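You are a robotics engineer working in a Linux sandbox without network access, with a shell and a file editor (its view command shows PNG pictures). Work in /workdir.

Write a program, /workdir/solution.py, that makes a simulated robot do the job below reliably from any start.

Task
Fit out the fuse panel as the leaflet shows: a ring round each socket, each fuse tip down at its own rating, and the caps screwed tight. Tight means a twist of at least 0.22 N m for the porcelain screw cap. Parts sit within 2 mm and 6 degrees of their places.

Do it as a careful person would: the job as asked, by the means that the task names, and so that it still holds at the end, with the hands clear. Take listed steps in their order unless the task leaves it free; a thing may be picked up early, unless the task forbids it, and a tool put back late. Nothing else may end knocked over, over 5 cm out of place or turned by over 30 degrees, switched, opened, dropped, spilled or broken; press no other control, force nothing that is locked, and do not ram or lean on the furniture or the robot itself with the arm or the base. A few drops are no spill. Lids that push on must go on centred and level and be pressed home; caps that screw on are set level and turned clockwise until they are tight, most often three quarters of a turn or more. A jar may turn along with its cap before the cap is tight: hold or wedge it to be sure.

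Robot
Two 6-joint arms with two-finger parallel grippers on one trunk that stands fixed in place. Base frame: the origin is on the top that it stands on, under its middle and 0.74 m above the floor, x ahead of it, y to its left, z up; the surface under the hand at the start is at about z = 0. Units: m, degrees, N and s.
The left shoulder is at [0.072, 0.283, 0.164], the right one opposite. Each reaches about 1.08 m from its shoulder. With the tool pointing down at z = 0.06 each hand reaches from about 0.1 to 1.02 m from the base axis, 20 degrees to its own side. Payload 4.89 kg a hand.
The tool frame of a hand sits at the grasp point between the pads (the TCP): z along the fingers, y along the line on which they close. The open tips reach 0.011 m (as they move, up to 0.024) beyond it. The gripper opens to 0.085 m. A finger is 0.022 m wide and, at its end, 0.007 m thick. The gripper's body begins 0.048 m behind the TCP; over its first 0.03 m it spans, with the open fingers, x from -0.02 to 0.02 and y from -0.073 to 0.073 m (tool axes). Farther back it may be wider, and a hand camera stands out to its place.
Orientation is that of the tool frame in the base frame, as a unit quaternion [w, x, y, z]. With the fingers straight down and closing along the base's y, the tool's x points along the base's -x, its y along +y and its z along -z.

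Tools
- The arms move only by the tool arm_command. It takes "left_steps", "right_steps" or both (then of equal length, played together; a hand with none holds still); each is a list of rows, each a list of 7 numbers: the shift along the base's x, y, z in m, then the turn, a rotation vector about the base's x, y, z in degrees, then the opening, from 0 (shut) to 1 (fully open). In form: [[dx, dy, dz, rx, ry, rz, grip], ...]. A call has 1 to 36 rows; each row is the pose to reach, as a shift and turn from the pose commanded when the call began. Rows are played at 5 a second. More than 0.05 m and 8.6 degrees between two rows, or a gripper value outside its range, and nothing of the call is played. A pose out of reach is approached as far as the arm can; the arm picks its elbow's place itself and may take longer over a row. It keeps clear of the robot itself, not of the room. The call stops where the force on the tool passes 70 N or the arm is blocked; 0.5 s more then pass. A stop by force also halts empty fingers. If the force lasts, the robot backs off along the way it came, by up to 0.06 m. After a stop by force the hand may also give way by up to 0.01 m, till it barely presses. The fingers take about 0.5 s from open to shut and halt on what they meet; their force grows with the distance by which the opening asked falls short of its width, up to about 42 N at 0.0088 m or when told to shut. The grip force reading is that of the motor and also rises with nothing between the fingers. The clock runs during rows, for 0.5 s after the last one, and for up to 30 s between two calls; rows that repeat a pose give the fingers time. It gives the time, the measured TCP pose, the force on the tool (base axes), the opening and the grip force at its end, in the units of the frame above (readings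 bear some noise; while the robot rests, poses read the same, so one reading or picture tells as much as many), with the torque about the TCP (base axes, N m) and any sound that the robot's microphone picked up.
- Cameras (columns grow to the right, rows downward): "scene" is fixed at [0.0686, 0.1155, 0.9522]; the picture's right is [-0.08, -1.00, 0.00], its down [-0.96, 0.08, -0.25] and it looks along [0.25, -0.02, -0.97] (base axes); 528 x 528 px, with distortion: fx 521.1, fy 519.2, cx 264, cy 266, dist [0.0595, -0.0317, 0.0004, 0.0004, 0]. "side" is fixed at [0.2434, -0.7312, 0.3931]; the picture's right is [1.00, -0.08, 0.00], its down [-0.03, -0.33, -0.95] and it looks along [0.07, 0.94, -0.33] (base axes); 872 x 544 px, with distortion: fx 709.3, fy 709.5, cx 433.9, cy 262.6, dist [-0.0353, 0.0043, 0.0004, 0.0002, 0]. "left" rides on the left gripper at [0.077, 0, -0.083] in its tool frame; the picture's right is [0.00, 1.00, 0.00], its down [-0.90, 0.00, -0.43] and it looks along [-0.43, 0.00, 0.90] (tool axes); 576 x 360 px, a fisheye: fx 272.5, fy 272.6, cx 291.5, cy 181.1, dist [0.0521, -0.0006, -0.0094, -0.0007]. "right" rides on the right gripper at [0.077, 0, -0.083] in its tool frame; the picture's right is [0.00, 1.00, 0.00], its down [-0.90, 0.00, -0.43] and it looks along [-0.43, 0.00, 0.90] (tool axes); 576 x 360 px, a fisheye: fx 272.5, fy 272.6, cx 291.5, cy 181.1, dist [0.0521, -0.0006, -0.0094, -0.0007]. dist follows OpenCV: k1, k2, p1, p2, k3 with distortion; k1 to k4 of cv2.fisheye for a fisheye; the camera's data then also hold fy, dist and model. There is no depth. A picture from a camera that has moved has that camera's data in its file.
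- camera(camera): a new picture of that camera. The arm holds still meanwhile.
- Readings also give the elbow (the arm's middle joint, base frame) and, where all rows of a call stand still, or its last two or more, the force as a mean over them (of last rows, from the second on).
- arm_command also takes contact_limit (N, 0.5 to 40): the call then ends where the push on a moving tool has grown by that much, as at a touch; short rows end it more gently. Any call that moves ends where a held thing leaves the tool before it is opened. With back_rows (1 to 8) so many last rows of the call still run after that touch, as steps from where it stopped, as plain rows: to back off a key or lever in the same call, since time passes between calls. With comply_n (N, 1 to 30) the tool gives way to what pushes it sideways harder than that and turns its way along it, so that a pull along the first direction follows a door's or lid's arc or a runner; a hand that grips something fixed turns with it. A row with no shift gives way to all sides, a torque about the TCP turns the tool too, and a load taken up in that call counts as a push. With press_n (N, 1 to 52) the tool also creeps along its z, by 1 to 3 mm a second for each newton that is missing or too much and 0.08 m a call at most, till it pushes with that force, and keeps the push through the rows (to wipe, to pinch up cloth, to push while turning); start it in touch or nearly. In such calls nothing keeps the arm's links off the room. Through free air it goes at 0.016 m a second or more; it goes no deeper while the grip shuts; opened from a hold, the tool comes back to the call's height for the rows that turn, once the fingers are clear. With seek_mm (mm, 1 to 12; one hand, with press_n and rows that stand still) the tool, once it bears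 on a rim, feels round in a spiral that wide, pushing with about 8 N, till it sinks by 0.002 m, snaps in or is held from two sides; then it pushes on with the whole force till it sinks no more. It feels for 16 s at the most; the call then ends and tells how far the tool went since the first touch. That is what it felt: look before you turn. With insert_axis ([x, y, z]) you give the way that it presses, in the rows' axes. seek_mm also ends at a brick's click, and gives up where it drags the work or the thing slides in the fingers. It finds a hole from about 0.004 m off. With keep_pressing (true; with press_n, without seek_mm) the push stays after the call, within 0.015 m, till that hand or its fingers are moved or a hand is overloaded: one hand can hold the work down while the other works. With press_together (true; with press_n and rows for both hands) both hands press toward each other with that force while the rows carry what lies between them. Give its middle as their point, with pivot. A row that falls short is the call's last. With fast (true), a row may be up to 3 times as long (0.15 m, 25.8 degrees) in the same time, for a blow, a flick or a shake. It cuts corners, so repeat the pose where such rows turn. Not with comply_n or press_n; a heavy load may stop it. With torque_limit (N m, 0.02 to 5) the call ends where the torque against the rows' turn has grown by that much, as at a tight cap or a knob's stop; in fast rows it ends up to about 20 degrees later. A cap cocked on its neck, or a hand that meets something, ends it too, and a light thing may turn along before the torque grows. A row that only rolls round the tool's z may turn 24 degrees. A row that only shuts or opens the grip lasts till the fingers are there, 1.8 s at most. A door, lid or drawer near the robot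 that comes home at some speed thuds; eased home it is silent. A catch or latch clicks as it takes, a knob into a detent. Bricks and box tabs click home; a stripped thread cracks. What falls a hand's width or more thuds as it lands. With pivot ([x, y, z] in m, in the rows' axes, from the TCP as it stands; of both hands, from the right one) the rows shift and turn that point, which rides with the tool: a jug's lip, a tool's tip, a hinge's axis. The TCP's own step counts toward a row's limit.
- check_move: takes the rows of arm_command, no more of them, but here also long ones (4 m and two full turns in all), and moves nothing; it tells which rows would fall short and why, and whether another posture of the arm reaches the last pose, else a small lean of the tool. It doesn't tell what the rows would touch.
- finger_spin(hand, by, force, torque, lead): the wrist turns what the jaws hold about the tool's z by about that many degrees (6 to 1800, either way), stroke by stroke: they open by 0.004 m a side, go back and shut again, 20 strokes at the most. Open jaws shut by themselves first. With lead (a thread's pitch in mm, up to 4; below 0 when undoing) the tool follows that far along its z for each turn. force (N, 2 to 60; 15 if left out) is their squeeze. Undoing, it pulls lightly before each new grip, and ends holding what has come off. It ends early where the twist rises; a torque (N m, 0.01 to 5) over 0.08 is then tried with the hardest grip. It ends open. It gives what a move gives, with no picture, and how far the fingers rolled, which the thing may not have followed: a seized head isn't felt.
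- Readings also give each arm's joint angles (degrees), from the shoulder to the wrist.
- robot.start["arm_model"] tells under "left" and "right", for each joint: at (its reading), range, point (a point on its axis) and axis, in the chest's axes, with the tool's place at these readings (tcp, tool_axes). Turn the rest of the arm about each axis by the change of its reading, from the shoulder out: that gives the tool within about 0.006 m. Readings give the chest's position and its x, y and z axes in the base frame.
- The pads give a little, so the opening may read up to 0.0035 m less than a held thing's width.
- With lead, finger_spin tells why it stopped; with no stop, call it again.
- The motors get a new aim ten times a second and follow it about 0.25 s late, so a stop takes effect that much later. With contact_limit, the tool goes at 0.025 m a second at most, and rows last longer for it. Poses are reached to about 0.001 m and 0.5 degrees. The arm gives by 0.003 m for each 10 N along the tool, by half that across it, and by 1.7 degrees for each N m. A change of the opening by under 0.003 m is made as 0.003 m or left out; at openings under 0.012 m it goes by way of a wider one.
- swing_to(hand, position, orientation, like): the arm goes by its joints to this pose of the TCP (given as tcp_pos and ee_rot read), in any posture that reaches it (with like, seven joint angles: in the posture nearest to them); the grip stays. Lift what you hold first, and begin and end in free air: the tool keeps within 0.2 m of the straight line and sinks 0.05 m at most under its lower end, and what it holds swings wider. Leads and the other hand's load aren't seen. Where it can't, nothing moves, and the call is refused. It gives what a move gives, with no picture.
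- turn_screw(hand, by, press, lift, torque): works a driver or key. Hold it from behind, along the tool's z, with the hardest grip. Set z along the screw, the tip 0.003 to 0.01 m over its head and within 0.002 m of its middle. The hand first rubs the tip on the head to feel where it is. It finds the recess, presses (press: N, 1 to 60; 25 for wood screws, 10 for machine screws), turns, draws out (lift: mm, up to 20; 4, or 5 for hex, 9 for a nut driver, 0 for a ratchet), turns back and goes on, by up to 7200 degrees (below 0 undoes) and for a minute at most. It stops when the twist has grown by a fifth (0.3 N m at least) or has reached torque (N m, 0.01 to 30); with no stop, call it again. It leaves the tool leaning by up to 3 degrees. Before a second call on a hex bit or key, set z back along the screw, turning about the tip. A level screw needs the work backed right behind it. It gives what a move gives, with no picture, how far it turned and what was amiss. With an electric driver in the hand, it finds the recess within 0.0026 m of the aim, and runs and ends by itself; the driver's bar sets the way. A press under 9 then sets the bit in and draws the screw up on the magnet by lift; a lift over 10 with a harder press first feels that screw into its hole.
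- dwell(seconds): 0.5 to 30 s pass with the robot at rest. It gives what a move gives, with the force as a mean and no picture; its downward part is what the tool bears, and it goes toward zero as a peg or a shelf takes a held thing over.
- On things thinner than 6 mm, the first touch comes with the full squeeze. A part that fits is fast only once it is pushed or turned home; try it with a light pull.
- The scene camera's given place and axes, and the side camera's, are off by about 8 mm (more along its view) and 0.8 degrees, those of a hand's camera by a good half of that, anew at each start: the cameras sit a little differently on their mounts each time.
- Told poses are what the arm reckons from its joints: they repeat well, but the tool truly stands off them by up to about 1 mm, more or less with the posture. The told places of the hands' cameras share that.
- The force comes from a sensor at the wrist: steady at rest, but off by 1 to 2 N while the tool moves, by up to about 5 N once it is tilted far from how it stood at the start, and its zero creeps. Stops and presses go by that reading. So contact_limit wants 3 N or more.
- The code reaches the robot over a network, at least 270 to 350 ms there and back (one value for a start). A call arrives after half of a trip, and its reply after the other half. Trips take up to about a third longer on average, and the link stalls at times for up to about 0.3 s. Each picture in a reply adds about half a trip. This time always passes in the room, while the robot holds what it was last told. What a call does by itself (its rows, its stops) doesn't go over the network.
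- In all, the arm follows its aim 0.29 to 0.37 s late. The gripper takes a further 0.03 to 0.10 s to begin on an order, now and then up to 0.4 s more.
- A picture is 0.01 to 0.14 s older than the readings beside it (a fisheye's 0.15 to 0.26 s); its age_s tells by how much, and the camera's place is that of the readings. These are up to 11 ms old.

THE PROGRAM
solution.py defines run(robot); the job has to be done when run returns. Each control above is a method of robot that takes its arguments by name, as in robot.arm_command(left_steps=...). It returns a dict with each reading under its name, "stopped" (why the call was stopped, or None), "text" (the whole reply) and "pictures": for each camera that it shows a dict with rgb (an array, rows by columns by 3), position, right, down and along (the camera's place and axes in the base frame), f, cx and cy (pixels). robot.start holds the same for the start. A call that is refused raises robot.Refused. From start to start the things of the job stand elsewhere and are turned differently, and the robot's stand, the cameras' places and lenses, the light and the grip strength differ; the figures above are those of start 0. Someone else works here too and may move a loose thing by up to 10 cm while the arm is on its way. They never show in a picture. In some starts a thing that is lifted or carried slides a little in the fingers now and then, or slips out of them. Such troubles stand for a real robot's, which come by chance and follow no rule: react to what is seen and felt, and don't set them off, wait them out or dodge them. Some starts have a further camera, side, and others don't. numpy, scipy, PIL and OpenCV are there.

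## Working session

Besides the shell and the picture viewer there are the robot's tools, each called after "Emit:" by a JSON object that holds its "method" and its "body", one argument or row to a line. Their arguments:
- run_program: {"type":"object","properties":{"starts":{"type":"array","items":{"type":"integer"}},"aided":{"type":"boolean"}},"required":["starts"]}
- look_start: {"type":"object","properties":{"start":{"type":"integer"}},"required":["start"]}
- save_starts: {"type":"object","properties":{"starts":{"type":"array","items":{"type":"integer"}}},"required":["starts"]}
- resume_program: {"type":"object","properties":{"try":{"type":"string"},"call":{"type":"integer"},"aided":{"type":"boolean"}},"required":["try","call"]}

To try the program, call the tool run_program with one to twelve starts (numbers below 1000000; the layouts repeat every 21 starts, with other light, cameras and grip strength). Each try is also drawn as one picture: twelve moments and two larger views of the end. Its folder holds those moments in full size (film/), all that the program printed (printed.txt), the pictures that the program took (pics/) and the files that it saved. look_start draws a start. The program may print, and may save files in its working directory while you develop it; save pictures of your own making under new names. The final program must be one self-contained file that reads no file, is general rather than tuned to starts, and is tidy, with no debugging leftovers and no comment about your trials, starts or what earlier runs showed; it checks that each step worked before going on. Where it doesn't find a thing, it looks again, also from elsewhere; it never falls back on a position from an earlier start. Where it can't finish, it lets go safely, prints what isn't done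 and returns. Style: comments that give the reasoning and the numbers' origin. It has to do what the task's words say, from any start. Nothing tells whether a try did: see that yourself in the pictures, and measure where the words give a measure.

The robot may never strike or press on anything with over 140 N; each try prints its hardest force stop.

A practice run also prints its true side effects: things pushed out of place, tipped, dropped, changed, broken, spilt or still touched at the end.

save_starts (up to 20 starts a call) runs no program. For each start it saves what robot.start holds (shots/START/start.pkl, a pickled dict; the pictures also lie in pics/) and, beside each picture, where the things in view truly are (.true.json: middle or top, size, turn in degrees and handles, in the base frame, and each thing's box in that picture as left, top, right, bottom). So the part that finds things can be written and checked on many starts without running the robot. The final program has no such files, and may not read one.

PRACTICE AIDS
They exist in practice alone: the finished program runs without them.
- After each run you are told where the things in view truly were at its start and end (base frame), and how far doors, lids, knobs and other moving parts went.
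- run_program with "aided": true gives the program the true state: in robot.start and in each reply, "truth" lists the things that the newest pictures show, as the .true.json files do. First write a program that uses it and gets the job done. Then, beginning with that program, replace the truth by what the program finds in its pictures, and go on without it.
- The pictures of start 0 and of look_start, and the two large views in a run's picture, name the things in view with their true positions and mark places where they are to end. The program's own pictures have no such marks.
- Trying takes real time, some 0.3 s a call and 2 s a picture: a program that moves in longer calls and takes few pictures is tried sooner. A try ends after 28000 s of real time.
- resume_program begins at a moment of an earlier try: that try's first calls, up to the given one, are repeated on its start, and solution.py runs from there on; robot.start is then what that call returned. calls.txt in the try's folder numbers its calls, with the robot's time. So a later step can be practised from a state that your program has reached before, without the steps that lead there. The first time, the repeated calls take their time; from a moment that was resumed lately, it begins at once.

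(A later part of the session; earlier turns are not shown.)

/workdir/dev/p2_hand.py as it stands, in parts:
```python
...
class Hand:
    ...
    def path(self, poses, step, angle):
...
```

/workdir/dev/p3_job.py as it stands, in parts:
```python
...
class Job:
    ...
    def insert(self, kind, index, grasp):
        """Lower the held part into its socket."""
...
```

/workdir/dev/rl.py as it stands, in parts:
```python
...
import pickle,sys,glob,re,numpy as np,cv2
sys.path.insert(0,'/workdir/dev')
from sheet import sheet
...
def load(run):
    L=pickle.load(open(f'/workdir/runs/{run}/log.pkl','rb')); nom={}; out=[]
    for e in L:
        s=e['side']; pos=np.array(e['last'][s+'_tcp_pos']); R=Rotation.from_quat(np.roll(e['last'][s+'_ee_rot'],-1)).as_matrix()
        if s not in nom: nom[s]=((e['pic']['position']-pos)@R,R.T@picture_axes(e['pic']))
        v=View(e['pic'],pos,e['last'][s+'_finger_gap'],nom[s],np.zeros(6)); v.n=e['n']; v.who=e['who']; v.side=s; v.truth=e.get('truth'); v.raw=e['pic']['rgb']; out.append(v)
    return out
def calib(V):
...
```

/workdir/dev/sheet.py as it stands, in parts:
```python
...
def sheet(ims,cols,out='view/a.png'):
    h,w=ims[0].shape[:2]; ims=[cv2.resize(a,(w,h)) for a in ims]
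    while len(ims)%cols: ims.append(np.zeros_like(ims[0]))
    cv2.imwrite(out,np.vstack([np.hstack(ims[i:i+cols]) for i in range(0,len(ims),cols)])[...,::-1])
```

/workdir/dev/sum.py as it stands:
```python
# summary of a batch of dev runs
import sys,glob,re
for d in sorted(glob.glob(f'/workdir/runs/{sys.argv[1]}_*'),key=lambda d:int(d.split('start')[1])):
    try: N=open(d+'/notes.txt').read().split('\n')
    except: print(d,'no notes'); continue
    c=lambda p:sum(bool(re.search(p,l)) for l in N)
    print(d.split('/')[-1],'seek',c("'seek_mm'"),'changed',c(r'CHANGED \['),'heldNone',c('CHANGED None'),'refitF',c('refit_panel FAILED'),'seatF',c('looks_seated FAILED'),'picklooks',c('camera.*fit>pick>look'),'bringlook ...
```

Emit:
{"method": "run_program", "body": {
  "starts": [100,101,102,103,104,105,106,107,108,109,110,111]
}}

```text
start 100: the program ran to its end; ended at 539 s after 203 calls; force stops 0; side effects: none; picture: runs/017_start100/film.png
truly, at the start (base frame, m): fuse panel middle [0.28, 0.042, 0.027], turned -168.0 degrees; porcelain ring middle [0.226, 0.33, 0.01], turned 92.0 degrees; ten amp fuse middle [0.311, 0.194, 0.029], turned -90.0 degrees; porcelain ring middle [0.311, 0.266, 0.014], turned -90.0 degrees; twenty amp fuse middle [0.381, 0.194, 0.029], turned -90.0 degrees; porcelain ring middle [0.381, 0.266, 0.014], turned -90.0 degrees; twenty-five amp fuse middle [0.241, 0.194, 0.029], turned -90.0 degrees; porcelain screw cap middle [0.226, -0.174, 0.025], turned 91.0 degrees; porcelain screw cap middle [0.296, -0.172, 0.025], turned 91.0 degrees; porcelain screw cap middle [0.366, -0.17, 0.025], turned 91.0 degrees; box of wood screws middle [0.733, 0.544, 0.23], turned -91.0 degrees; box of wood screws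 middle [0.733, 0.545, 0.17], turned -90.0 degrees; box of crimp lugs middle [0.738, 0.417, 0.16], turned -91.0 degrees; box of wood screws middle [0.817, 0.546, 0.23], turned -90.0 degrees; box of wood screws middle [0.817, 0.544, 0.17], turned -89.0 degrees; box of crimp lugs middle [0.738, -0.015, 0.2], turned -91.0 degrees
truly, at the end (base frame, m): fuse panel middle [0.279, 0.044, 0.027], turned -168.0 degrees; porcelain ring middle [0.356, 0.061, 0.042], turned -56.0 degrees; ten amp fuse middle [0.355, 0.06, 0.041], turned -93.0 degrees; porcelain ring middle [0.28, 0.044, 0.042], turned -108.0 degrees; twenty amp fuse middle [0.279, 0.044, 0.041], turned -94.0 degrees; porcelain ring middle [0.204, 0.028, 0.042], turned -108.0 degrees; twenty-five amp fuse middle [0.203, 0.027, 0.041], turned -94.0 degrees; porcelain screw cap middle [0.355, 0.061, 0.063], turned 111.0 degrees; porcelain screw cap middle [0.279, 0.044, 0.063], turned 112.0 degrees; porcelain screw cap middle [0.203, 0.028, 0.063], turned 112.0 degrees; fuse cap tray middle [0.296, -0.172, 0.006], turned -89.0 degrees; fuse tray middle [0.311, 0.23, 0.014], turned -90.0 degrees; fuse panel leaflet middle [0.563, -0.046, 0.133], turned -92.0 degrees
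All three sockets have their ring, their fuse and a tight cap.

start 101: the program ran to its end; ended at 536 s after 201 calls; force stops 0; side effects: none; picture: runs/017_start101/film.png
truly, at the start (base frame, m): fuse panel middle [0.293, -0.014, 0.027], turned -138.0 degrees; porcelain ring middle [0.159, 0.214, 0.01], turned -23.0 degrees; ten amp fuse middle [0.311, 0.194, 0.029], turned -90.0 degrees; porcelain ring middle [0.311, 0.266, 0.014], turned -90.0 degrees; twenty amp fuse middle [0.381, 0.194, 0.029], turned -90.0 degrees; porcelain ring middle [0.381, 0.266, 0.014], turned -90.0 degrees; twenty-five amp fuse middle [0.241, 0.194, 0.029], turned -90.0 degrees; porcelain screw cap middle [0.231, -0.242, 0.025], turned 92.0 degrees; porcelain screw cap middle [0.301, -0.24, 0.025], turned 92.0 degrees; porcelain screw cap middle [0.371, -0.237, 0.025], turned 92.0 degrees; box of terminals middle [0.748, -0.169, 0.215], turned -90.0 degrees; box of terminals middle [0.748, -0.167, 0.165], turned -91.0 degrees; box of terminals middle [0.748, 0.265, 0.165], turned -89.0 degrees; box of crimp lugs middle [0.738, -0.015, 0.2], turned -91.0 degrees; box of crimp lugs middle [0.738, -0.016, 0.16], turned -90.0 degrees; box of crimp lugs middle [0.738, 0.417, 0.16], turned -91.0 degrees
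truly, at the end (base frame, m): fuse panel middle [0.292, -0.013, 0.027], turned -138.0 degrees; porcelain ring middle [0.351, 0.039, 0.042], turned -2.0 degrees; ten amp fuse middle [0.351, 0.039, 0.041], turned -65.0 degrees; porcelain ring middle [0.293, -0.012, 0.042], turned -78.0 degrees; twenty amp fuse middle [0.292, -0.013, 0.041], turned -63.0 degrees; porcelain ring middle [0.234, -0.064, 0.042], turned -78.0 degrees; twenty-five amp fuse middle [0.235, -0.065, 0.041], turned -64.0 degrees; porcelain screw cap middle [0.35, 0.039, 0.063], turned 141.0 degrees; porcelain screw cap middle [0.292, -0.013, 0.063], turned 141.0 degrees; porcelain screw cap middle [0.234, -0.065, 0.063], turned 143.0 degrees; fuse cap tray middle [0.301, -0.24, 0.006], turned -88.0 degrees; fuse panel leaflet middle [0.557, -0.005, 0.133], turned -86.0 degrees; fuse tray middle [0.311, 0.23, 0.014], turned -90.0 degrees
All three sockets have their ring, their fuse and a tight cap.

start 102: the program ran to its end; ended at 573 s after 201 calls; force stops 0; side effects: none; picture: runs/017_start102/film.png
truly, at the start (base frame, m): fuse panel middle [0.293, -0.014, 0.027], turned -115.0 degrees; porcelain ring middle [0.216, 0.34, 0.01], turned 43.0 degrees; ten amp fuse middle [0.311, 0.194, 0.029], turned -90.0 degrees; porcelain ring middle [0.311, 0.266, 0.014], turned -90.0 degrees; twenty amp fuse middle [0.381, 0.194, 0.029], turned -90.0 degrees; porcelain ring middle [0.381, 0.266, 0.014], turned -90.0 degrees; twenty-five amp fuse middle [0.241, 0.194, 0.029], turned -90.0 degrees; porcelain screw cap middle [0.237, -0.227, 0.025], turned 85.0 degrees; porcelain screw cap middle [0.307, -0.233, 0.025], turned 85.0 degrees; porcelain screw cap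 middle [0.377, -0.239, 0.025], turned 85.0 degrees; box of crimp lugs middle [0.738, 0.417, 0.16], turned -91.0 degrees; box of terminals middle [0.748, 0.265, 0.165], turned -89.0 degrees; box of terminals middle [0.748, -0.169, 0.215], turned -90.0 degrees; box of crimp lugs middle [0.738, -0.015, 0.2], turned -91.0 degrees; box of wood screws middle [0.733, 0.544, 0.23], turned -91.0 degrees; box of crimp lugs middle [0.832, 0.416, 0.2], turned -89.0 degrees
truly, at the end (base frame, m): fuse panel middle [0.292, -0.013, 0.027], turned -115.0 degrees; porcelain ring middle [0.325, 0.058, 0.042], turned -42.0 degrees; ten amp fuse middle [0.325, 0.058, 0.041], turned -39.0 degrees; porcelain ring middle [0.292, -0.012, 0.042], turned -55.0 degrees; twenty amp fuse middle [0.292, -0.012, 0.041], turned -39.0 degrees; porcelain ring middle [0.26, -0.084, 0.042], turned -55.0 degrees; twenty-five amp fuse middle [0.259, -0.083, 0.041], turned -37.0 degrees; porcelain screw cap middle [0.325, 0.058, 0.063], turned 155.0 degrees; porcelain screw cap middle [0.292, -0.013, 0.063], turned -26.0 degrees; porcelain screw cap middle [0.259, -0.083, 0.063], turned -56.0 degrees; fuse cap tray middle [0.307, -0.233, 0.006], turned -95.0 degrees; fuse panel leaflet middle [0.566, 0.015, 0.133], turned -91.0 degrees; fuse tray middle [0.311, 0.23, 0.014], turned -90.0 degrees
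All three sockets have their ring, their fuse and a tight cap.

start 103: the simulator could not run this start; take another

start 104: the program ran to its end; ended at 545 s after 205 calls; force stops 0; side effects: none; picture: runs/017_start104/film.png
truly, at the start (base frame, m): fuse panel middle [0.278, -0.024, 0.027], turned 42.0 degrees; porcelain ring middle [0.147, 0.319, 0.01], turned 108.0 degrees; ten amp fuse middle [0.311, 0.194, 0.029], turned -90.0 degrees; porcelain ring middle [0.311, 0.266, 0.014], turned -90.0 degrees; twenty amp fuse middle [0.381, 0.194, 0.029], turned -90.0 degrees; porcelain ring middle [0.381, 0.266, 0.014], turned -90.0 degrees; twenty-five amp fuse middle [0.241, 0.194, 0.029], turned -90.0 degrees; porcelain screw cap middle [0.227, -0.246, 0.025], turned 89.0 degrees; porcelain screw cap middle [0.297, -0.248, 0.025], turned 89.0 degrees; porcelain screw cap middle [0.367, -0.249, 0.025], turned 89.0 degrees; box of terminals middle [0.748, -0.169, 0.215], turned -90.0 degrees; fuse panel leaflet middle [0.557, -0.032, 0.133], turned -91.0 degrees; box of terminals middle [0.748, -0.167, 0.165], turned -91.0 degrees; box of crimp lugs middle [0.738, -0.015, 0.2], turned -91.0 degrees; box of crimp lugs middle [0.738, -0.016, 0.16], turned -90.0 degrees; box of terminals middle [0.748, 0.265, 0.165], turned -89.0 degrees
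truly, at the end (base frame, m): fuse panel middle [0.277, -0.023, 0.027], turned 42.0 degrees; porcelain ring middle [0.219, -0.075, 0.042], turned 20.0 degrees; ten amp fuse middle [0.219, -0.075, 0.041], turned -62.0 degrees; porcelain ring middle [0.278, -0.022, 0.042], turned -78.0 degrees; twenty amp fuse middle [0.276, -0.023, 0.041], turned -64.0 degrees; porcelain ring middle [0.336, 0.029, 0.042], turned -79.0 degrees; twenty-five amp fuse middle [0.335, 0.029, 0.041], turned -64.0 degrees; porcelain screw cap middle [0.219, -0.075, 0.063], turned 132.0 degrees; porcelain screw cap middle [0.277, -0.023, 0.063], turned 138.0 degrees; porcelain screw cap middle [0.335, 0.029, 0.063], turned 140.0 degrees; fuse panel leaflet middle [0.557, -0.032, 0.133], turned -91.0 degrees; fuse tray middle [0.311, 0.23, 0.014], turned -90.0 degrees; fuse cap tray middle [0.297, -0.248, 0.006], turned -91.0 degrees; box of crimp lugs middle [0.738, -0.015, 0.2], turned -91.0 degrees; box of crimp lugs middle [0.738, -0.016, 0.16], turned -90.0 degrees; box of wood screws middle [0.733, 0.126, 0.17], turned -91.0 degrees
All three sockets have their ring, their fuse and a tight cap.

start 105: the program ran to its end; ended at 735 s after 374 calls; force stops 0; side effects: none; picture: runs/017_start105/film.png
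truly, at the start (base frame, m): fuse panel middle [0.285, -0.012, 0.027], turned 132.0 degrees; porcelain ring middle [0.145, 0.229, 0.01], turned 35.0 degrees; ten amp fuse middle [0.311, 0.194, 0.029], turned -90.0 degrees; porcelain ring middle [0.311, 0.266, 0.014], turned -90.0 degrees; twenty amp fuse middle [0.381, 0.194, 0.029], turned -90.0 degrees; porcelain ring middle [0.381, 0.266, 0.014], turned -90.0 degrees; twenty-five amp fuse middle [0.241, 0.194, 0.029], turned -90.0 degrees; porcelain screw cap middle [0.236, -0.218, 0.025], turned 85.0 degrees; porcelain screw cap middle [0.306, -0.223, 0.025], turned 85.0 degrees; porcelain screw cap middle [0.376, -0.229, 0.025], turned 85.0 degrees; box of crimp lugs middle [0.738, -0.015, 0.2], turned -91.0 degrees; box of terminals middle [0.748, -0.169, 0.215], turned -90.0 degrees; box of crimp lugs middle [0.738, -0.016, 0.16], turned -90.0 degrees; fuse panel leaflet middle [0.557, -0.009, 0.133], turned -92.0 degrees; box of terminals middle [0.748, -0.167, 0.165], turned -91.0 degrees; box of crimp lugs middle [0.832, -0.014, 0.2], turned -91.0 degrees
truly, at the end (base frame, m): fuse panel middle [0.284, -0.011, 0.027], turned 132.0 degrees; porcelain ring middle [0.337, -0.069, 0.042], turned -33.0 degrees; ten amp fuse middle [0.337, -0.068, 0.041], turned -124.0 degrees; porcelain ring middle [0.285, -0.012, 0.042], turned -73.0 degrees; twenty amp fuse middle [0.284, -0.011, 0.041], turned -123.0 degrees; porcelain ring middle [0.232, 0.046, 0.042], turned -108.0 degrees; twenty-five amp fuse middle [0.232, 0.046, 0.041], turned -124.0 degrees; porcelain screw cap middle [0.263, -0.238, 0.022], turned 53.0 degrees; porcelain screw cap middle [0.337, -0.069, 0.063], turned 4.0 degrees; porcelain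 screw cap middle [0.284, -0.011, 0.063], turned 12.0 degrees; fuse tray middle [0.311, 0.23, 0.014], turned -90.0 degrees; orange work t-shirt middle [0.273, 0.519, 0.04], its own corners (two of the hem, then the upper outer ends) [[0.152, 0.522, 0.002], [0.282, 0.531, 0.002], [0.176, 0.405, 0.009], [0.188, 0.583, 0.001]], the middle of its top edge [0.388, 0.493, 0.005], 14% lying open; fuse panel leaflet middle [0.557, -0.009, 0.133], turned -92.0 degrees; box of terminals middle [0.748, 0.265, 0.165], turned -89.0 degrees; box of crimp lugs middle [0.738, 0.417, 0.16], turned -91.0 degrees; box of wood screws middle [0.733, 0.126, 0.17], turned -91.0 degrees
Socket 3: no cap was found standing on the bench.
Socket 3: no cap was found standing on the bench.
Socket 3: no cap was found standing on the bench.
Socket 3: no cap was found standing on the bench.
Socket 3: no cap was found standing on the bench.
Giving up: the cap could not be fitted.
Not done: cap in socket 3

start 106: the program ran to its end; ended at 541 s after 196 calls; force stops 0; side effects: none; picture: runs/017_start106/film.png
truly, at the start (base frame, m): fuse panel middle [0.267, 0.0, 0.027], turned 32.0 degrees; porcelain ring middle [0.145, 0.273, 0.01], turned 24.0 degrees; ten amp fuse middle [0.311, 0.194, 0.029], turned -90.0 degrees; porcelain ring middle [0.311, 0.266, 0.014], turned -90.0 degrees; twenty amp fuse middle [0.381, 0.194, 0.029], turned -90.0 degrees; porcelain ring middle [0.381, 0.266, 0.014], turned -90.0 degrees; twenty-five amp fuse middle [0.241, 0.194, 0.029], turned -90.0 degrees; porcelain screw cap middle [0.237, -0.215, 0.025], turned 88.0 degrees; porcelain screw cap middle [0.307, -0.218, 0.025], turned 88.0 degrees; porcelain screw cap middle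 [0.377, -0.221, 0.025], turned 88.0 degrees; box of terminals middle [0.748, -0.169, 0.215], turned -90.0 degrees; box of crimp lugs middle [0.738, -0.015, 0.2], turned -91.0 degrees; box of terminals middle [0.748, -0.167, 0.165], turned -91.0 degrees; box of crimp lugs middle [0.738, -0.016, 0.16], turned -90.0 degrees; fuse panel leaflet middle [0.558, 0.003, 0.133], turned -88.0 degrees; box of terminals middle [0.748, 0.265, 0.165], turned -89.0 degrees
truly, at the end (base frame, m): fuse panel middle [0.266, 0.002, 0.027], turned 32.0 degrees; porcelain ring middle [0.2, -0.039, 0.042], turned -75.0 degrees; ten amp fuse middle [0.199, -0.039, 0.041], turned -73.0 degrees; porcelain ring middle [0.266, 0.002, 0.042], turned -89.0 degrees; twenty amp fuse middle [0.266, 0.001, 0.041], turned -73.0 degrees; porcelain ring middle [0.332, 0.043, 0.042], turned -89.0 degrees; twenty-five amp fuse middle [0.332, 0.043, 0.041], turned -73.0 degrees; porcelain screw cap middle [0.199, -0.039, 0.063], turned 120.0 degrees; porcelain screw cap middle [0.266, 0.002, 0.063], turned 121.0 degrees; porcelain screw cap middle [0.332, 0.043, 0.063], turned 122.0 degrees; fuse panel leaflet middle [0.558, 0.003, 0.133], turned -88.0 degrees; fuse tray middle [0.311, 0.23, 0.014], turned -90.0 degrees; fuse cap tray middle [0.307, -0.218, 0.006], turned -92.0 degrees; box of crimp lugs middle [0.738, -0.015, 0.2], turned -91.0 degrees; box of wood screws middle [0.733, 0.126, 0.17], turned -91.0 degrees; box of crimp lugs middle [0.738, -0.016, 0.16], turned -90.0 degrees
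All three sockets have their ring, their fuse and a tight cap.

start 107: the program ran to its end; ended at 582 s after 202 calls; force stops 0; side effects: none; picture: runs/017_start107/film.png
truly, at the start (base frame, m): fuse panel middle [0.293, -0.026, 0.027], turned -108.0 degrees; porcelain ring middle [0.148, 0.255, 0.01], turned -37.0 degrees; ten amp fuse middle [0.311, 0.194, 0.029], turned -90.0 degrees; porcelain ring middle [0.311, 0.266, 0.014], turned -90.0 degrees; twenty amp fuse middle [0.381, 0.194, 0.029], turned -90.0 degrees; porcelain ring middle [0.381, 0.266, 0.014], turned -90.0 degrees; twenty-five amp fuse middle [0.241, 0.194, 0.029], turned -90.0 degrees; porcelain screw cap middle [0.241, -0.23, 0.025], turned 90.0 degrees; porcelain screw cap middle [0.311, -0.23, 0.025], turned 90.0 degrees; porcelain screw cap middle [0.381, -0.23, 0.025], turned 90.0 degrees; box of wood screws middle [0.733, 0.544, 0.23], turned -91.0 degrees; box of crimp lugs middle [0.738, 0.417, 0.16], turned -91.0 degrees; box of wood screws middle [0.733, 0.545, 0.17], turned -90.0 degrees; box of terminals middle [0.748, -0.169, 0.215], turned -90.0 degrees; fuse panel leaflet middle [0.553, -0.036, 0.133], turned -88.0 degrees; box of terminals middle [0.748, -0.167, 0.165], turned -91.0 degrees
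truly, at the end (base frame, m): fuse panel middle [0.292, -0.025, 0.027], turned -108.0 degrees; porcelain ring middle [0.316, 0.049, 0.042], turned -88.0 degrees; ten amp fuse middle [0.315, 0.049, 0.041], turned -33.0 degrees; porcelain ring middle [0.292, -0.025, 0.042], turned -48.0 degrees; twenty amp fuse middle [0.291, -0.025, 0.041], turned -32.0 degrees; porcelain ring middle [0.268, -0.099, 0.042], turned -48.0 degrees; twenty-five amp fuse middle [0.268, -0.099, 0.041], turned -31.0 degrees; porcelain screw cap middle [0.316, 0.049, 0.063], turned -9.0 degrees; porcelain screw cap middle [0.292, -0.025, 0.063], turned -10.0 degrees; porcelain screw cap middle [0.268, -0.099, 0.063], turned -10.0 degrees; fuse cap tray middle [0.311, -0.23, 0.006], turned -90.0 degrees; fuse panel leaflet middle [0.553, -0.036, 0.133], turned -88.0 degrees; fuse tray middle [0.311, 0.23, 0.014], turned -90.0 degrees
All three sockets have their ring, their fuse and a tight cap.

start 108: the program ran to its end; ended at 567 s after 208 calls; force stops 0; side effects: none; picture: runs/017_start108/film.png
truly, at the start (base frame, m): fuse panel middle [0.284, 0.045, 0.027], turned 176.0 degrees; porcelain ring middle [0.185, 0.329, 0.01], turned 17.0 degrees; ten amp fuse middle [0.311, 0.194, 0.029], turned -90.0 degrees; porcelain ring middle [0.311, 0.266, 0.014], turned -90.0 degrees; twenty amp fuse middle [0.381, 0.194, 0.029], turned -90.0 degrees; porcelain ring middle [0.381, 0.266, 0.014], turned -90.0 degrees; twenty-five amp fuse middle [0.241, 0.194, 0.029], turned -90.0 degrees; porcelain screw cap middle [0.245, -0.181, 0.025], turned 83.0 degrees; porcelain screw cap middle [0.315, -0.189, 0.025], turned 83.0 degrees; porcelain screw cap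 middle [0.384, -0.197, 0.025], turned 83.0 degrees; fuse panel leaflet middle [0.552, 0.008, 0.133], turned -93.0 degrees; box of crimp lugs middle [0.738, -0.015, 0.2], turned -91.0 degrees; box of terminals middle [0.748, -0.169, 0.215], turned -90.0 degrees; box of crimp lugs middle [0.738, -0.016, 0.16], turned -90.0 degrees; box of terminals middle [0.748, -0.167, 0.165], turned -91.0 degrees; box of wood screws middle [0.733, 0.544, 0.23], turned -91.0 degrees
truly, at the end (base frame, m): fuse panel middle [0.283, 0.047, 0.027], turned 176.0 degrees; porcelain ring middle [0.361, 0.041, 0.042], turned -138.0 degrees; ten amp fuse middle [0.36, 0.041, 0.041], turned -96.0 degrees; porcelain ring middle [0.284, 0.047, 0.042], turned -58.0 degrees; twenty amp fuse middle [0.283, 0.047, 0.041], turned -110.0 degrees; porcelain ring middle [0.206, 0.053, 0.042], turned -65.0 degrees; twenty-five amp fuse middle [0.205, 0.052, 0.041], turned -93.0 degrees; porcelain screw cap middle [0.361, 0.041, 0.063], turned 71.0 degrees; porcelain screw cap middle [0.283, 0.047, 0.063], turned 87.0 degrees; porcelain screw cap middle [0.205, 0.052, 0.063], turned 81.0 degrees; fuse tray middle [0.311, 0.23, 0.014], turned -90.0 degrees; fuse cap tray middle [0.315, -0.189, 0.006], turned -97.0 degrees; fuse panel leaflet middle [0.552, 0.008, 0.133], turned -93.0 degrees
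All three sockets have their ring, their fuse and a tight cap.

start 109: the program ran to its end; ended at 530 s after 196 calls; force stops 0; side effects: none; picture: runs/017_start109/film.png
truly, at the start (base frame, m): fuse panel middle [0.283, 0.025, 0.027], turned -161.0 degrees; porcelain ring middle [0.241, 0.266, 0.014], turned -90.0 degrees; ten amp fuse middle [0.311, 0.194, 0.029], turned -90.0 degrees; porcelain ring middle [0.311, 0.266, 0.014], turned -90.0 degrees; twenty amp fuse middle [0.381, 0.194, 0.029], turned -90.0 degrees; porcelain ring middle [0.381, 0.266, 0.014], turned -90.0 degrees; twenty-five amp fuse middle [0.241, 0.194, 0.029], turned -90.0 degrees; porcelain screw cap middle [0.24, -0.241, 0.025], turned 101.0 degrees; porcelain screw cap middle [0.308, -0.227, 0.025], turned 101.0 degrees; porcelain screw cap middle [0.377, -0.214, 0.025], turned 101.0 degrees; box of crimp lugs middle [0.738, -0.015, 0.2], turned -91.0 degrees; box of crimp lugs middle [0.738, 0.417, 0.16], turned -91.0 degrees; fuse panel leaflet middle [0.562, 0.008, 0.133], turned -92.0 degrees; box of wood screws middle [0.733, 0.544, 0.23], turned -91.0 degrees; box of crimp lugs middle [0.738, -0.016, 0.16], turned -90.0 degrees; box of terminals middle [0.748, -0.169, 0.215], turned -90.0 degrees
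truly, at the end (base frame, m): fuse panel middle [0.283, 0.026, 0.027], turned -161.0 degrees; porcelain ring middle [0.357, 0.052, 0.042], turned -100.0 degrees; ten amp fuse middle [0.356, 0.052, 0.041], turned -85.0 degrees; porcelain ring middle [0.282, 0.026, 0.042], turned -101.0 degrees; twenty amp fuse middle [0.283, 0.026, 0.041], turned -86.0 degrees; porcelain ring middle [0.209, 0.001, 0.042], turned -101.0 degrees; twenty-five amp fuse middle [0.209, 0.0, 0.041], turned -86.0 degrees; porcelain screw cap middle [0.356, 0.052, 0.063], turned 128.0 degrees; porcelain screw cap middle [0.283, 0.026, 0.063], turned 129.0 degrees; porcelain screw cap middle [0.209, 0.0, 0.063], turned 129.0 degrees; fuse tray middle [0.311, 0.23, 0.014], turned -90.0 degrees; fuse cap tray middle [0.308, -0.228, 0.006], turned -79.0 degrees; fuse panel leaflet middle [0.562, 0.008, 0.133], turned -92.0 degrees
All three sockets have their ring, their fuse and a tight cap.

start 110: the program ran to its end; ended at 542 s after 200 calls; force stops 0; side effects: none; picture: runs/017_start110/film.png
truly, at the start (base frame, m): fuse panel middle [0.272, -0.028, 0.027], turned -149.0 degrees; porcelain ring middle [0.172, 0.264, 0.01], turned 15.0 degrees; ten amp fuse middle [0.311, 0.194, 0.029], turned -90.0 degrees; porcelain ring middle [0.311, 0.266, 0.014], turned -90.0 degrees; twenty amp fuse middle [0.381, 0.194, 0.029], turned -90.0 degrees; porcelain ring middle [0.381, 0.266, 0.014], turned -90.0 degrees; twenty-five amp fuse middle [0.241, 0.194, 0.029], turned -90.0 degrees; porcelain screw cap middle [0.229, -0.24, 0.025], turned 94.0 degrees; porcelain screw cap middle [0.299, -0.235, 0.025], turned 94.0 degrees; porcelain screw cap middle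 [0.369, -0.23, 0.025], turned 94.0 degrees; box of terminals middle [0.748, -0.169, 0.215], turned -90.0 degrees; box of crimp lugs middle [0.738, 0.417, 0.16], turned -91.0 degrees; box of terminals middle [0.748, 0.265, 0.165], turned -89.0 degrees; box of terminals middle [0.748, -0.167, 0.165], turned -91.0 degrees; box of wood screws middle [0.733, 0.544, 0.23], turned -91.0 degrees; box of crimp lugs middle [0.738, -0.015, 0.2], turned -91.0 degrees
truly, at the end (base frame, m): fuse panel middle [0.27, -0.027, 0.027], turned -150.0 degrees; porcelain ring middle [0.337, 0.012, 0.042], turned -78.0 degrees; ten amp fuse middle [0.337, 0.012, 0.041], turned -75.0 degrees; porcelain ring middle [0.27, -0.027, 0.042], turned -97.0 degrees; twenty amp fuse middle [0.27, -0.027, 0.041], turned -75.0 degrees; porcelain ring middle [0.203, -0.067, 0.042], turned -90.0 degrees; twenty-five amp fuse middle [0.202, -0.067, 0.041], turned -74.0 degrees; porcelain screw cap middle [0.337, 0.012, 0.063], turned 132.0 degrees; porcelain screw cap middle [0.27, -0.027, 0.063], turned 132.0 degrees; porcelain screw cap middle [0.203, -0.067, 0.063], turned -101.0 degrees; fuse cap tray middle [0.299, -0.235, 0.006], turned -86.0 degrees; fuse panel leaflet middle [0.563, -0.033, 0.133], turned -90.0 degrees; fuse tray middle [0.311, 0.23, 0.014], turned -90.0 degrees
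All three sockets have their ring, their fuse and a tight cap.

start 111: the program ran to its end; ended at 547 s after 196 calls; force stops 0; side effects: none; picture: runs/017_start111/film.png
truly, at the start (base frame, m): fuse panel middle [0.28, -0.02, 0.027], turned 35.0 degrees; porcelain ring middle [0.152, 0.24, 0.01], turned -82.0 degrees; ten amp fuse middle [0.311, 0.194, 0.029], turned -90.0 degrees; porcelain ring middle [0.311, 0.266, 0.014], turned -90.0 degrees; twenty amp fuse middle [0.381, 0.194, 0.029], turned -90.0 degrees; porcelain ring middle [0.381, 0.266, 0.014], turned -90.0 degrees; twenty-five amp fuse middle [0.241, 0.194, 0.029], turned -90.0 degrees; porcelain screw cap middle [0.228, -0.246, 0.025], turned 98.0 degrees; porcelain screw cap middle [0.297, -0.236, 0.025], turned 98.0 degrees; porcelain screw cap middle [0.366, -0.227, 0.025], turned 98.0 degrees; box of terminals middle [0.748, -0.169, 0.215], turned -90.0 degrees; fuse panel leaflet middle [0.557, -0.014, 0.133], turned -92.0 degrees; box of terminals middle [0.748, -0.167, 0.165], turned -91.0 degrees; box of crimp lugs middle [0.738, -0.015, 0.2], turned -91.0 degrees; box of crimp lugs middle [0.738, 0.417, 0.16], turned -91.0 degrees; box of terminals middle [0.748, 0.265, 0.165], turned -89.0 degrees
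truly, at the end (base frame, m): fuse panel middle [0.279, -0.018, 0.027], turned 35.0 degrees; porcelain ring middle [0.215, -0.063, 0.042], turned -68.0 degrees; ten amp fuse middle [0.215, -0.063, 0.041], turned -70.0 degrees; porcelain ring middle [0.279, -0.018, 0.042], turned -85.0 degrees; twenty amp fuse middle [0.279, -0.018, 0.041], turned -69.0 degrees; porcelain ring middle [0.342, 0.027, 0.042], turned -85.0 degrees; twenty-five amp fuse middle [0.342, 0.027, 0.041], turned -69.0 degrees; porcelain screw cap middle [0.215, -0.063, 0.063], turned 141.0 degrees; porcelain screw cap middle [0.279, -0.018, 0.063], turned 140.0 degrees; porcelain screw cap middle [0.342, 0.027, 0.063], turned 139.0 degrees; fuse panel leaflet middle [0.557, -0.014, 0.133], turned -92.0 degrees; fuse tray middle [0.311, 0.23, 0.014], turned -90.0 degrees; fuse cap tray middle [0.297, -0.236, 0.006], turned -82.0 degrees; box of crimp lugs middle [0.738, -0.015, 0.2], turned -91.0 degrees; box of crimp lugs middle [0.738, -0.016, 0.16], turned -90.0 degrees; box of wood screws middle [0.733, 0.126, 0.17], turned -91.0 degrees
All three sockets have their ring, their fuse and a tight cap.
```

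```bash
cd /workdir && python dev/sum.py 017; grep -n -B8 -A6 "left the\|slip" runs/017_start105/notes.txt | cut -c1-220 | head -70
```

```text
017_start100 seek 0 changed 0 heldNone 0 refitF 0 seatF 0 picklooks 9 bringlooks 9 seatlooks 9 cal 2 tw ['0.40', '0.34', '0.38'] REF 0 | OK 
017_start101 seek 0 changed 1 heldNone 0 refitF 0 seatF 0 picklooks 9 bringlooks 9 seatlooks 9 cal 2 tw ['0.34', '0.43', '0.41'] REF 0 | OK 
017_start102 seek 3 changed 0 heldNone 0 refitF 0 seatF 0 picklooks 9 bringlooks 9 seatlooks 9 cal 2 tw ['0.42', '0.47', '0.57'] REF 0 | OK 
017_start104 seek 2 changed 0 heldNone 0 refitF 0 seatF 0 picklooks 9 bringlooks 9 seatlooks 9 cal 2 tw ['0.65', '0.36', '0.36'] REF 0 | OK 
017_start105 seek 1 changed 0 heldNone 1 refitF 2 seatF 0 picklooks 10 bringlooks 10 seatlooks 8 cal 2 tw ['0.35', '0.34'] REF 0 | Socket 3: no cap was found standing on the bench. Socket 3: no cap was found standing on the bench. Socket 3: no cap was found standing on the bench. Socket 3: no cap was found standing on the bench. Socket 3: no cap was found standing on the bench. Giving up: the cap could not be fitted. Not done: cap in socket 3 
017_start106 seek 0 changed 0 heldNone 0 refitF 0 seatF 0 picklooks 9 bringlooks 9 seatlooks 9 cal 2 tw ['0.59', '0.66', '0.52'] REF 0 | OK 
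017_start107 seek 0 changed 0 heldNone 0 refitF 0 seatF 0 picklooks 9 bringlooks 9 seatlooks 9 cal 2 tw ['0.36', '0.36', '0.42'] REF 0 | OK 
017_start108 seek 1 changed 0 heldNone 0 refitF 0 seatF 0 picklooks 11 bringlooks 9 seatlooks 9 cal 2 tw ['0.43', '0.46', '0.39'] REF 0 | OK 
017_start109 seek 0 changed 0 heldNone 0 refitF 0 seatF 0 picklooks 9 bringlooks 9 seatlooks 9 cal 2 tw ['0.39', '0.38', '0.38'] REF 0 | OK 
017_start110 seek 0 changed 1 heldNone 0 refitF 0 seatF 0 picklooks 9 bringlooks 9 seatlooks 9 cal 2 tw ['0.40', '0.38', '0.37'] REF 0 | OK 
017_start111 seek 0 changed 0 heldNone 0 refitF 0 seatF 0 picklooks 9 bringlooks 9 seatlooks 9 cal 2 tw ['0.47', '0.46', '0.46'] REF 0 | OK 
```

```bash
cd /workdir && grep -n "# \|recover\|take" runs/017_start105/notes.txt | cut -c1-230 | sed -n 1,400p | grep -n -B12 -A12 "recover" | head -90; echo; grep -h "CHANGED" runs/017_*/notes.txt
```

```text
103-231:   # looks_seated ok
104-234:   # note 
105-237:   # note 
106-240:   # note 
107-243:   # note 
108-246:   # note 
109-249:   # note 
110-252:   # note 
111-255:   # note 
112-258:   # note 
113-261:   # note 
114-264:   # note 
115:265:236 t548 l fit>recover>go [360.3 300.  240.3] yaw 45 gap 84.7 F [0.9, -0.5, 0.1] Mz 0.0    
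116-268:   # note 
117-271:   # note 
118-274:   # note 
119-277:   # note 
120-280:   # note 
121-283:   # note 
122-286:   # note 
123-289:   # note 
124-292:   # note 
125-295:   # note 
126-298:   # note 
127:299:270 t592 l fit>recover>go [ 239.9 -300.1  240.7] yaw -45 gap 84.7 F [1.6, -0.2, 0.6] Mz 0.0    
128-302:   # note 
129-305:   # note 
130-308:   # note 
131-311:   # note 
132-314:   # note yellow[ 280.8 -226.3   54. ]
133-317:   # note 
134-320:   # note 
135-323:   # note 
136-326:   # note 
137-329:   # note 
138-332:   # note 
139:333:304 t641 l fit>recover>go [360.1 299.9 239.8] yaw 45 gap 84.7 F [0.9, -0.8, 0.5] Mz 0.0    
140-336:   # note 
141-339:   # note 
142-342:   # note 
143-345:   # note 
144-348:   # note 
145-351:   # note 
146-354:   # note yellow[ 280.2 -226.7   54. ]
147-357:   # note 
148-360:   # note 
149-363:   # note 
150-366:   # note 
151:367:338 t687 l fit>recover>go [ 240.  -300.3  239.9] yaw -45 gap 84.7 F [1.7, 0.0, 0.4] Mz -0.01    
152-370:   # note 
153-373:   # note 
154-376:   # note 
155-379:   # note 
156-382:   # note 
157-385:   # note 
158-388:   # note 
159-391:   # note 
160-394:   # note 
161-397:   # note 
162-400:   # note 
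163:401:372 t732 l fit>recover>go [360.1 300.  240. ] yaw 45 gap 84.7 F [0.7, 0.1, 0.4] Mz 0.0    
164:402:373 t734 l recover>go [360. 300. 240.] yaw 45 gap 84.7 F [0.7, 0.3, 0.6] Mz 0.0    

   # find_held ring [ -0.    0.  -10.3  -0.1] CHANGED [  0.6   0.  -14.3  -0.5]
   # find_held cap [ 0.1 -0.   0.7  0.1] CHANGED None
   # find_held cap [-0.2 -0.   0.8 -0. ] CHANGED [ 1.7  0.  -3.8  0.6]
```

View /workdir/runs/017_start105/film.png

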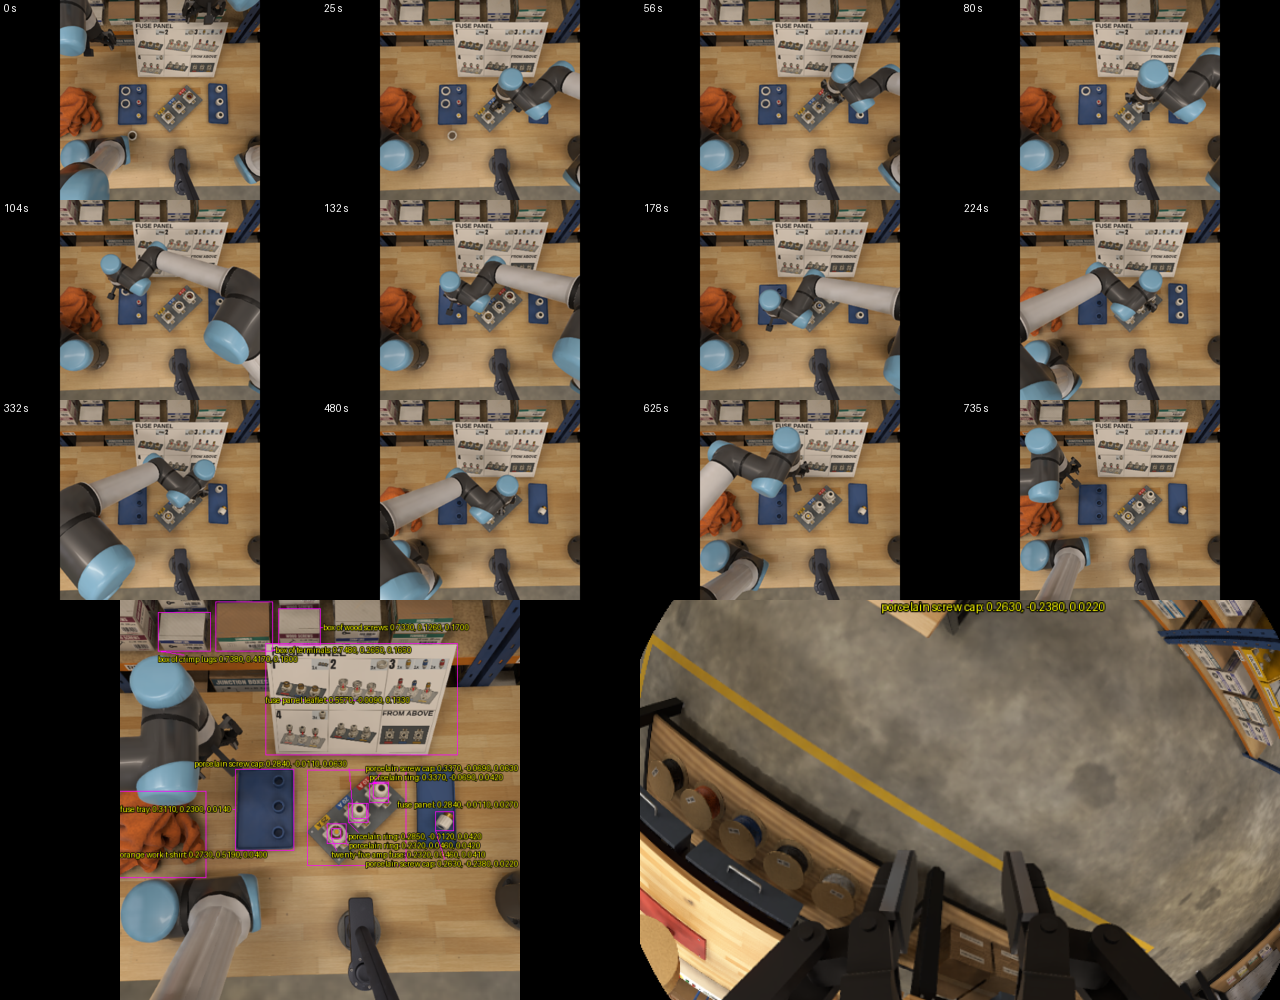

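```bash
cd /workdir && grep -n "CHANGED None" runs/017_start105/notes.txt; sed -n 140,232p runs/017_start105/notes.txt | cut -c1-200
```

```text
171:   # find_held cap [ 0.1 -0.   0.7  0.1] CHANGED None
   # refit_panel [285.  -13.6] 131.9
122 t184 r fit>insert>go [233.2  44.3 122.2] yaw -48 gap 20.6 F [0.0, 0.1, -0.3] Mz 0.01    
123 t187 r fit>insert>feel [232.9  44.5  80.4] yaw -48 gap 20.6 F [-1.4, -0.3, 0.6] Mz 0.01 {'contact_limit': 4}   
124 t188 r fit>let_go>jaws [232.9  44.5  80.3] yaw -49 gap 36.7 F [-0.5, 0.0, 0.2] Mz 0.01    
125 t190 r fit>let_go>go [233.1  44.4 127.7] yaw -49 gap 36.7 F [-0.1, -0.5, -0.8] Mz 0.0    
126 camera g>looks_seated>look
   # refit_panel [285.2 -13.1] 132.0
   # looks_seated ok
127 t192 r use>fold>go [233.3  43.9 299.6] yaw -49 gap 36.7 F [0.0, -0.7, -0.8] Mz -0.01    
128 t196 r use>fold>swing [ 439.2 -318.4  433.7] yaw -5 gap 36.7 F [-0.5, 0.7, -0.6] Mz 0.0    
129 t198 r use>fold>swing [ 349.3 -653.7  565. ] yaw -60 gap 36.7 F [-0.4, -0.3, -0.8] Mz -0.01    
130 t200 r use>fold>swing [ 132.6 -778.2  622.6] yaw -100 gap 36.7 F [0.7, -0.5, -0.2] Mz 0.01    
131 t202 r use>fold>swing [-172.9 -745.8  624.1] yaw -145 gap 36.7 F [0.2, -0.9, -0.5] Mz 0.01    
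132 t204 l use>unfold>swing [133.2 778.1 622.2] yaw 100 gap 85.1 F [0.2, 0.6, 0.1] Mz -0.01    
133 t206 l use>unfold>swing [350.  653.7 565.5] yaw 60 gap 85.1 F [0.9, -0.1, 0.2] Mz 0.0    
134 t208 l use>unfold>swing [439.2 319.  434.2] yaw 5 gap 85.1 F [1.2, 0.1, 0.2] Mz 0.0    
136 t212 l calibrate>lookouts>go [2.594e+02 1.000e-01 2.400e+02] yaw 0 gap 85.1 F [1.7, 0.4, 0.4] Mz 0.01    
137 camera calibrate>lookouts>look
139 t218 l use>calibrate>go [286.9 -16.9 134.6] yaw 63 gap 85.1 F [1.2, 0.0, 1.1] Mz -0.01    
140 camera use>calibrate>look
142 t223 l use>calibrate>go [287.4 -17.  119.4] yaw -47 gap 85.1 F [1.2, 0.0, 1.0] Mz 0.0    
143 camera use>calibrate>look
145 t228 l use>calibrate>go [287.4 -16.6 134.9] yaw -157 gap 85.1 F [1.2, 0.0, -0.1] Mz -0.02    
146 camera use>calibrate>look
   # note cap[ 375.1 -228.9   46. ] cap[ 305.6 -223.1   46. ] cap[ 235.9 -217.1   46. ]
148 t236 l fit>pick>go [ 235.2 -216.4  105.6] yaw -20 gap 50.4 F [0.4, -0.3, 0.7] Mz -0.01    
149 camera fit>pick>look
   # note cap[ 306.  -223.8   46. ] cap[ 236.1 -217.9   46. ]
150 t238 l pick>take>go [ 236.1 -217.6   81.2] yaw -20 gap 50.4 F [1.0, -0.1, 0.2] Mz 0.0    
151 t241 l pick>take>feel [ 236.1 -217.6   45.3] yaw -20 gap 50.4 F [1.1, -0.5, 0.7] Mz 0.01 {'contact_limit': 5}   
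152 camera pick>take>look
   # find_held cap [ 0.1 -0.   0.7  0.1] CHANGED None
153 t243 l pick>take>go [ 236.1 -218.   105.9] yaw -20 gap 50.4 F [0.8, 0.2, 0.1] Mz -0.01    
155 t247 l fit>pick>go [ 235.9 -217.9  105.4] yaw 40 gap 50.4 F [1.3, -0.2, 0.6] Mz 0.02    
156 camera fit>pick>look
   # note 
158 t250 l fit>pick>go [ 306.1 -223.7  105.3] yaw 20 gap 50.4 F [1.0, -0.7, 0.4] Mz 0.0    
159 camera fit>pick>look
   # note cap[ 375.9 -229.2   46. ] cap[ 306.  -223.4   46. ]
160 t252 l pick>take>go [ 305.8 -223.4   81.4] yaw 20 gap 50.4 F [1.6, 0.0, 1.0] Mz 0.0    
161 t255 l pick>take>feel [ 305.4 -223.4   44.7] yaw 20 gap 50.4 F [0.9, -0.2, 0.6] Mz -0.01 {'contact_limit': 5}   
162 camera pick>take>look
   # find_held cap [ 0.6 -0.   1.3  0.2] same
163 t257 l pick>take>jaws [ 305.3 -223.4   45.1] yaw 20 gap 34.7 F [0.5, -0.4, 1.5] Mz 0.0    
164 t259 l pick>take>go [ 306.1 -223.6  145.7] yaw 20 gap 34.7 F [0.5, 0.0, -0.3] Mz -0.01    
166 t262 l insert>bring>go [336.6 -69.3 145.3] yaw -48 gap 34.7 F [1.1, -0.5, -0.8] Mz -0.01    
167 camera insert>bring>look
   # find_held cap [ 0.6 -0.   1.3  0.2] same
   # refit_panel [284.6 -12.2] 132.2
168 t264 l fit>insert>go [337.  -69.5 106.8] yaw -48 gap 34.7 F [1.1, 0.0, -0.4] Mz -0.01    
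169 t266 l fit>insert>feel [337.  -70.   91.7] yaw -48 gap 34.7 F [1.5, -0.3, 1.4] Mz -0.02 {'contact_limit': 4} stopped in row 4 (left hand): the force on the tool changed   
170 t332 l g>screw>spin [337.2 -70.2  83.7] yaw 162 gap 52.2 F [1.5, -0.7, 0.4] Mz 0.0 {'by': 1500, 'force': 20, 'lead': 3.0, 'torque': 0.35200000000000004}  {'fingers rolled': 1050.0, 'strokes': 7} |
171 t356 l g>screw>spin [337.4 -70.1  83.9] yaw -10 gap 52.8 F [1.1, -0.2, 0.1] Mz 0.0 {'by': 1500, 'force': 20, 'lead': 3.0, 'torque': 0.35200000000000004} the twist at the wrist rose to the torque a
172 t357 l g>screw>go [337.1 -69.8  83.7] yaw -10 gap 49.7 F [0.8, -0.7, -0.7] Mz 0.0    
173 t359 l g>screw>jaws [337.1 -69.9  83.9] yaw -10 gap 34.3 F [1.0, -2.3, -0.2] Mz -0.08    
174 t360 l fit>g>screw [337.3 -70.   83.9] yaw -11 gap 34.3 F [1.3, -0.6, 1.0] Mz 0.33    
175 t362 l fit>g>screw [337.2 -69.9  83.9] yaw -13 gap 34.7 F [0.7, 0.0, -0.2] Mz 0.35    
   # screw twist 0.35
176 t364 l fit>let_go>jaws [337.2 -69.9  83.9] yaw -14 gap 47.6 F [0.9, 0.3, -0.1] Mz 0.0    
177 t365 l fit>let_go>go [337.1 -70.  127.8] yaw -14 gap 47.6 F [1.1, -0.3, 0.1] Mz -0.02    
178 camera g>looks_seated>look
   # refit_panel [284.7 -12. ] 132.3
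   # looks_seated ok
180 t369 l fit>pick>go [ 376.  -229.4  105. ] yaw -10 gap 50.8 F [0.0, 0.1, 0.4] Mz 0.0    
181 camera fit>pick>look
   # note cap[ 375.7 -229.4   46. ]
182 t371 l pick>take>go [ 375.7 -229.    81.4] yaw -10 gap 50.8 F [1.2, 0.0, 0.6] Mz 0.01    
183 t374 l pick>take>feel [ 375.8 -229.1   45.4] yaw -10 gap 50.8 F [1.4, -0.1, 0.5] Mz 0.0 {'contact_limit': 5}   
184 camera pick>take>look
   # find_held cap [-0.1 -0.   0.6 -0.1] same
185 t376 l pick>take>jaws [ 375.8 -229.5   45.8] yaw -10 gap 34.7 F [1.1, -0.4, 0.6] Mz 0.01    
186 t378 l pick>take>go [ 375.8 -229.5  144.9] yaw -10 gap 34.7 F [1.2, -0.5, -0.5] Mz -0.01    
188 t381 l insert>bring>go [284.4 -12.3 144.4] yaw -48 gap 34.7 F [1.3, -0.7, -0.7] Mz 0.0    
189 camera insert>bring>look
   # find_held cap [-0.1 -0.   0.6 -0.1] same
   # refit_panel [285.  -12.5] 132.4
190 t383 l fit>insert>go [284.5 -12.4 107.2] yaw -48 gap 34.7 F [0.9, -0.8, -0.7] Mz 0.0    
191 t385 l fit>insert>feel [285.2 -12.2  94.5] yaw -48 gap 34.7 F [0.2, 0.1, 0.3] Mz 0.0 {'contact_limit': 4} stopped in row 4 (left hand): the force on the tool changed   
192 t390 l fit>insert [283.9 -12.1  92.9] yaw -48 gap 34.7 F [1.3, -0.2, 1.0] Mz -0.01 {'press_n': 6, 'seek_mm': 3} stopped in row 2 (left hand): it sank and bears again, or is {'the left tool went si
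193 t456 l g>screw>spin [283.2 -11.6  83.8] yaw 162 gap 52.8 F [1.0, -1.3, 0.1] Mz 0.02 {'by': 1500, 'force': 20, 'lead': 3.0, 'torque': 0.35200000000000004}  {'fingers rolled': 1050.0, 'strokes': 7} 
194 t480 l g>screw>spin [284.  -11.6  83.6] yaw -93 gap 52.2 F [0.3, -0.6, 0.8] Mz 0.0 {'by': 1500, 'force': 20, 'lead': 3.0, 'torque': 0.35200000000000004} the twist at the wrist rose to the torque a
195 t482 l g>screw>go [284.1 -11.8  83.6] yaw -93 gap 52.2 F [0.5, -0.8, 0.9] Mz -0.01    
196 t484 l g>screw>jaws [284.  -11.6  83.8] yaw -93 gap 34.7 F [0.4, -0.1, 1.0] Mz 0.05    
197 t485 l fit>g>screw [284.  -11.6  83.8] yaw -95 gap 34.7 F [-0.2, -0.3, 1.4] Mz 0.27    
198 t487 l fit>g>screw [284.  -11.6  83.8] yaw -97 gap 34.7 F [0.0, -0.5, 0.2] Mz 0.31    
199 t488 l fit>g>screw [284.  -11.6  83.8] yaw -99 gap 34.7 F [0.7, -0.4, 0.2] Mz 0.33    
   # screw twist 0.34
200 t490 l fit>let_go>jaws [284.  -11.6  83.7] yaw -100 gap 46.9 F [0.7, -0.4, 0.5] Mz 0.01    
201 t492 l fit>let_go>go [283.8 -11.4 128. ] yaw -100 gap 46.9 F [0.8, -0.5, -0.2] Mz 0.0    
202 camera g>looks_seated>look
   # refit_panel [284.3 -11.5] 132.4
   # looks_seated ok
204 t497 l choose>lookouts>go [2.601e+02 2.000e-01 2.397e+02] yaw -0 gap 84.7 F [0.9, -1.1, 0.7] Mz 0.01    
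```

```bash
cd /workdir && cat > /tmp/a.py <<'E'
import sys; sys.path.insert(0,"/workdir/dev")
from rl import *
V=load('017_start105'); calib(V)
sheet([cv2.putText(v.raw.copy(),str(v.n),(5,20),0,.7,(255,255,0),2) for v in V if v.n in(149,152,156,159)],2)
E
python /tmp/a.py; cat dev/sheet.py; ls runs/017_start105; grep -n -i "mov\|shift\|person" runs/017_start105/calls.txt | grep -v check_move | head
```

```text
import cv2, numpy as np, pickle, sys
def sheet(ims,cols,out='view/a.png'):
    h,w=ims[0].shape[:2]; ims=[cv2.resize(a,(w,h)) for a in ims]
    while len(ims)%cols: ims.append(np.zeros_like(ims[0]))
    cv2.imwrite(out,np.vstack([np.hstack(ims[i:i+cols]) for i in range(0,len(ims),cols)])[...,::-1])
calls.txt
film
film.png
log.pkl
notes.txt
pics
printed.txt
solution.py
```

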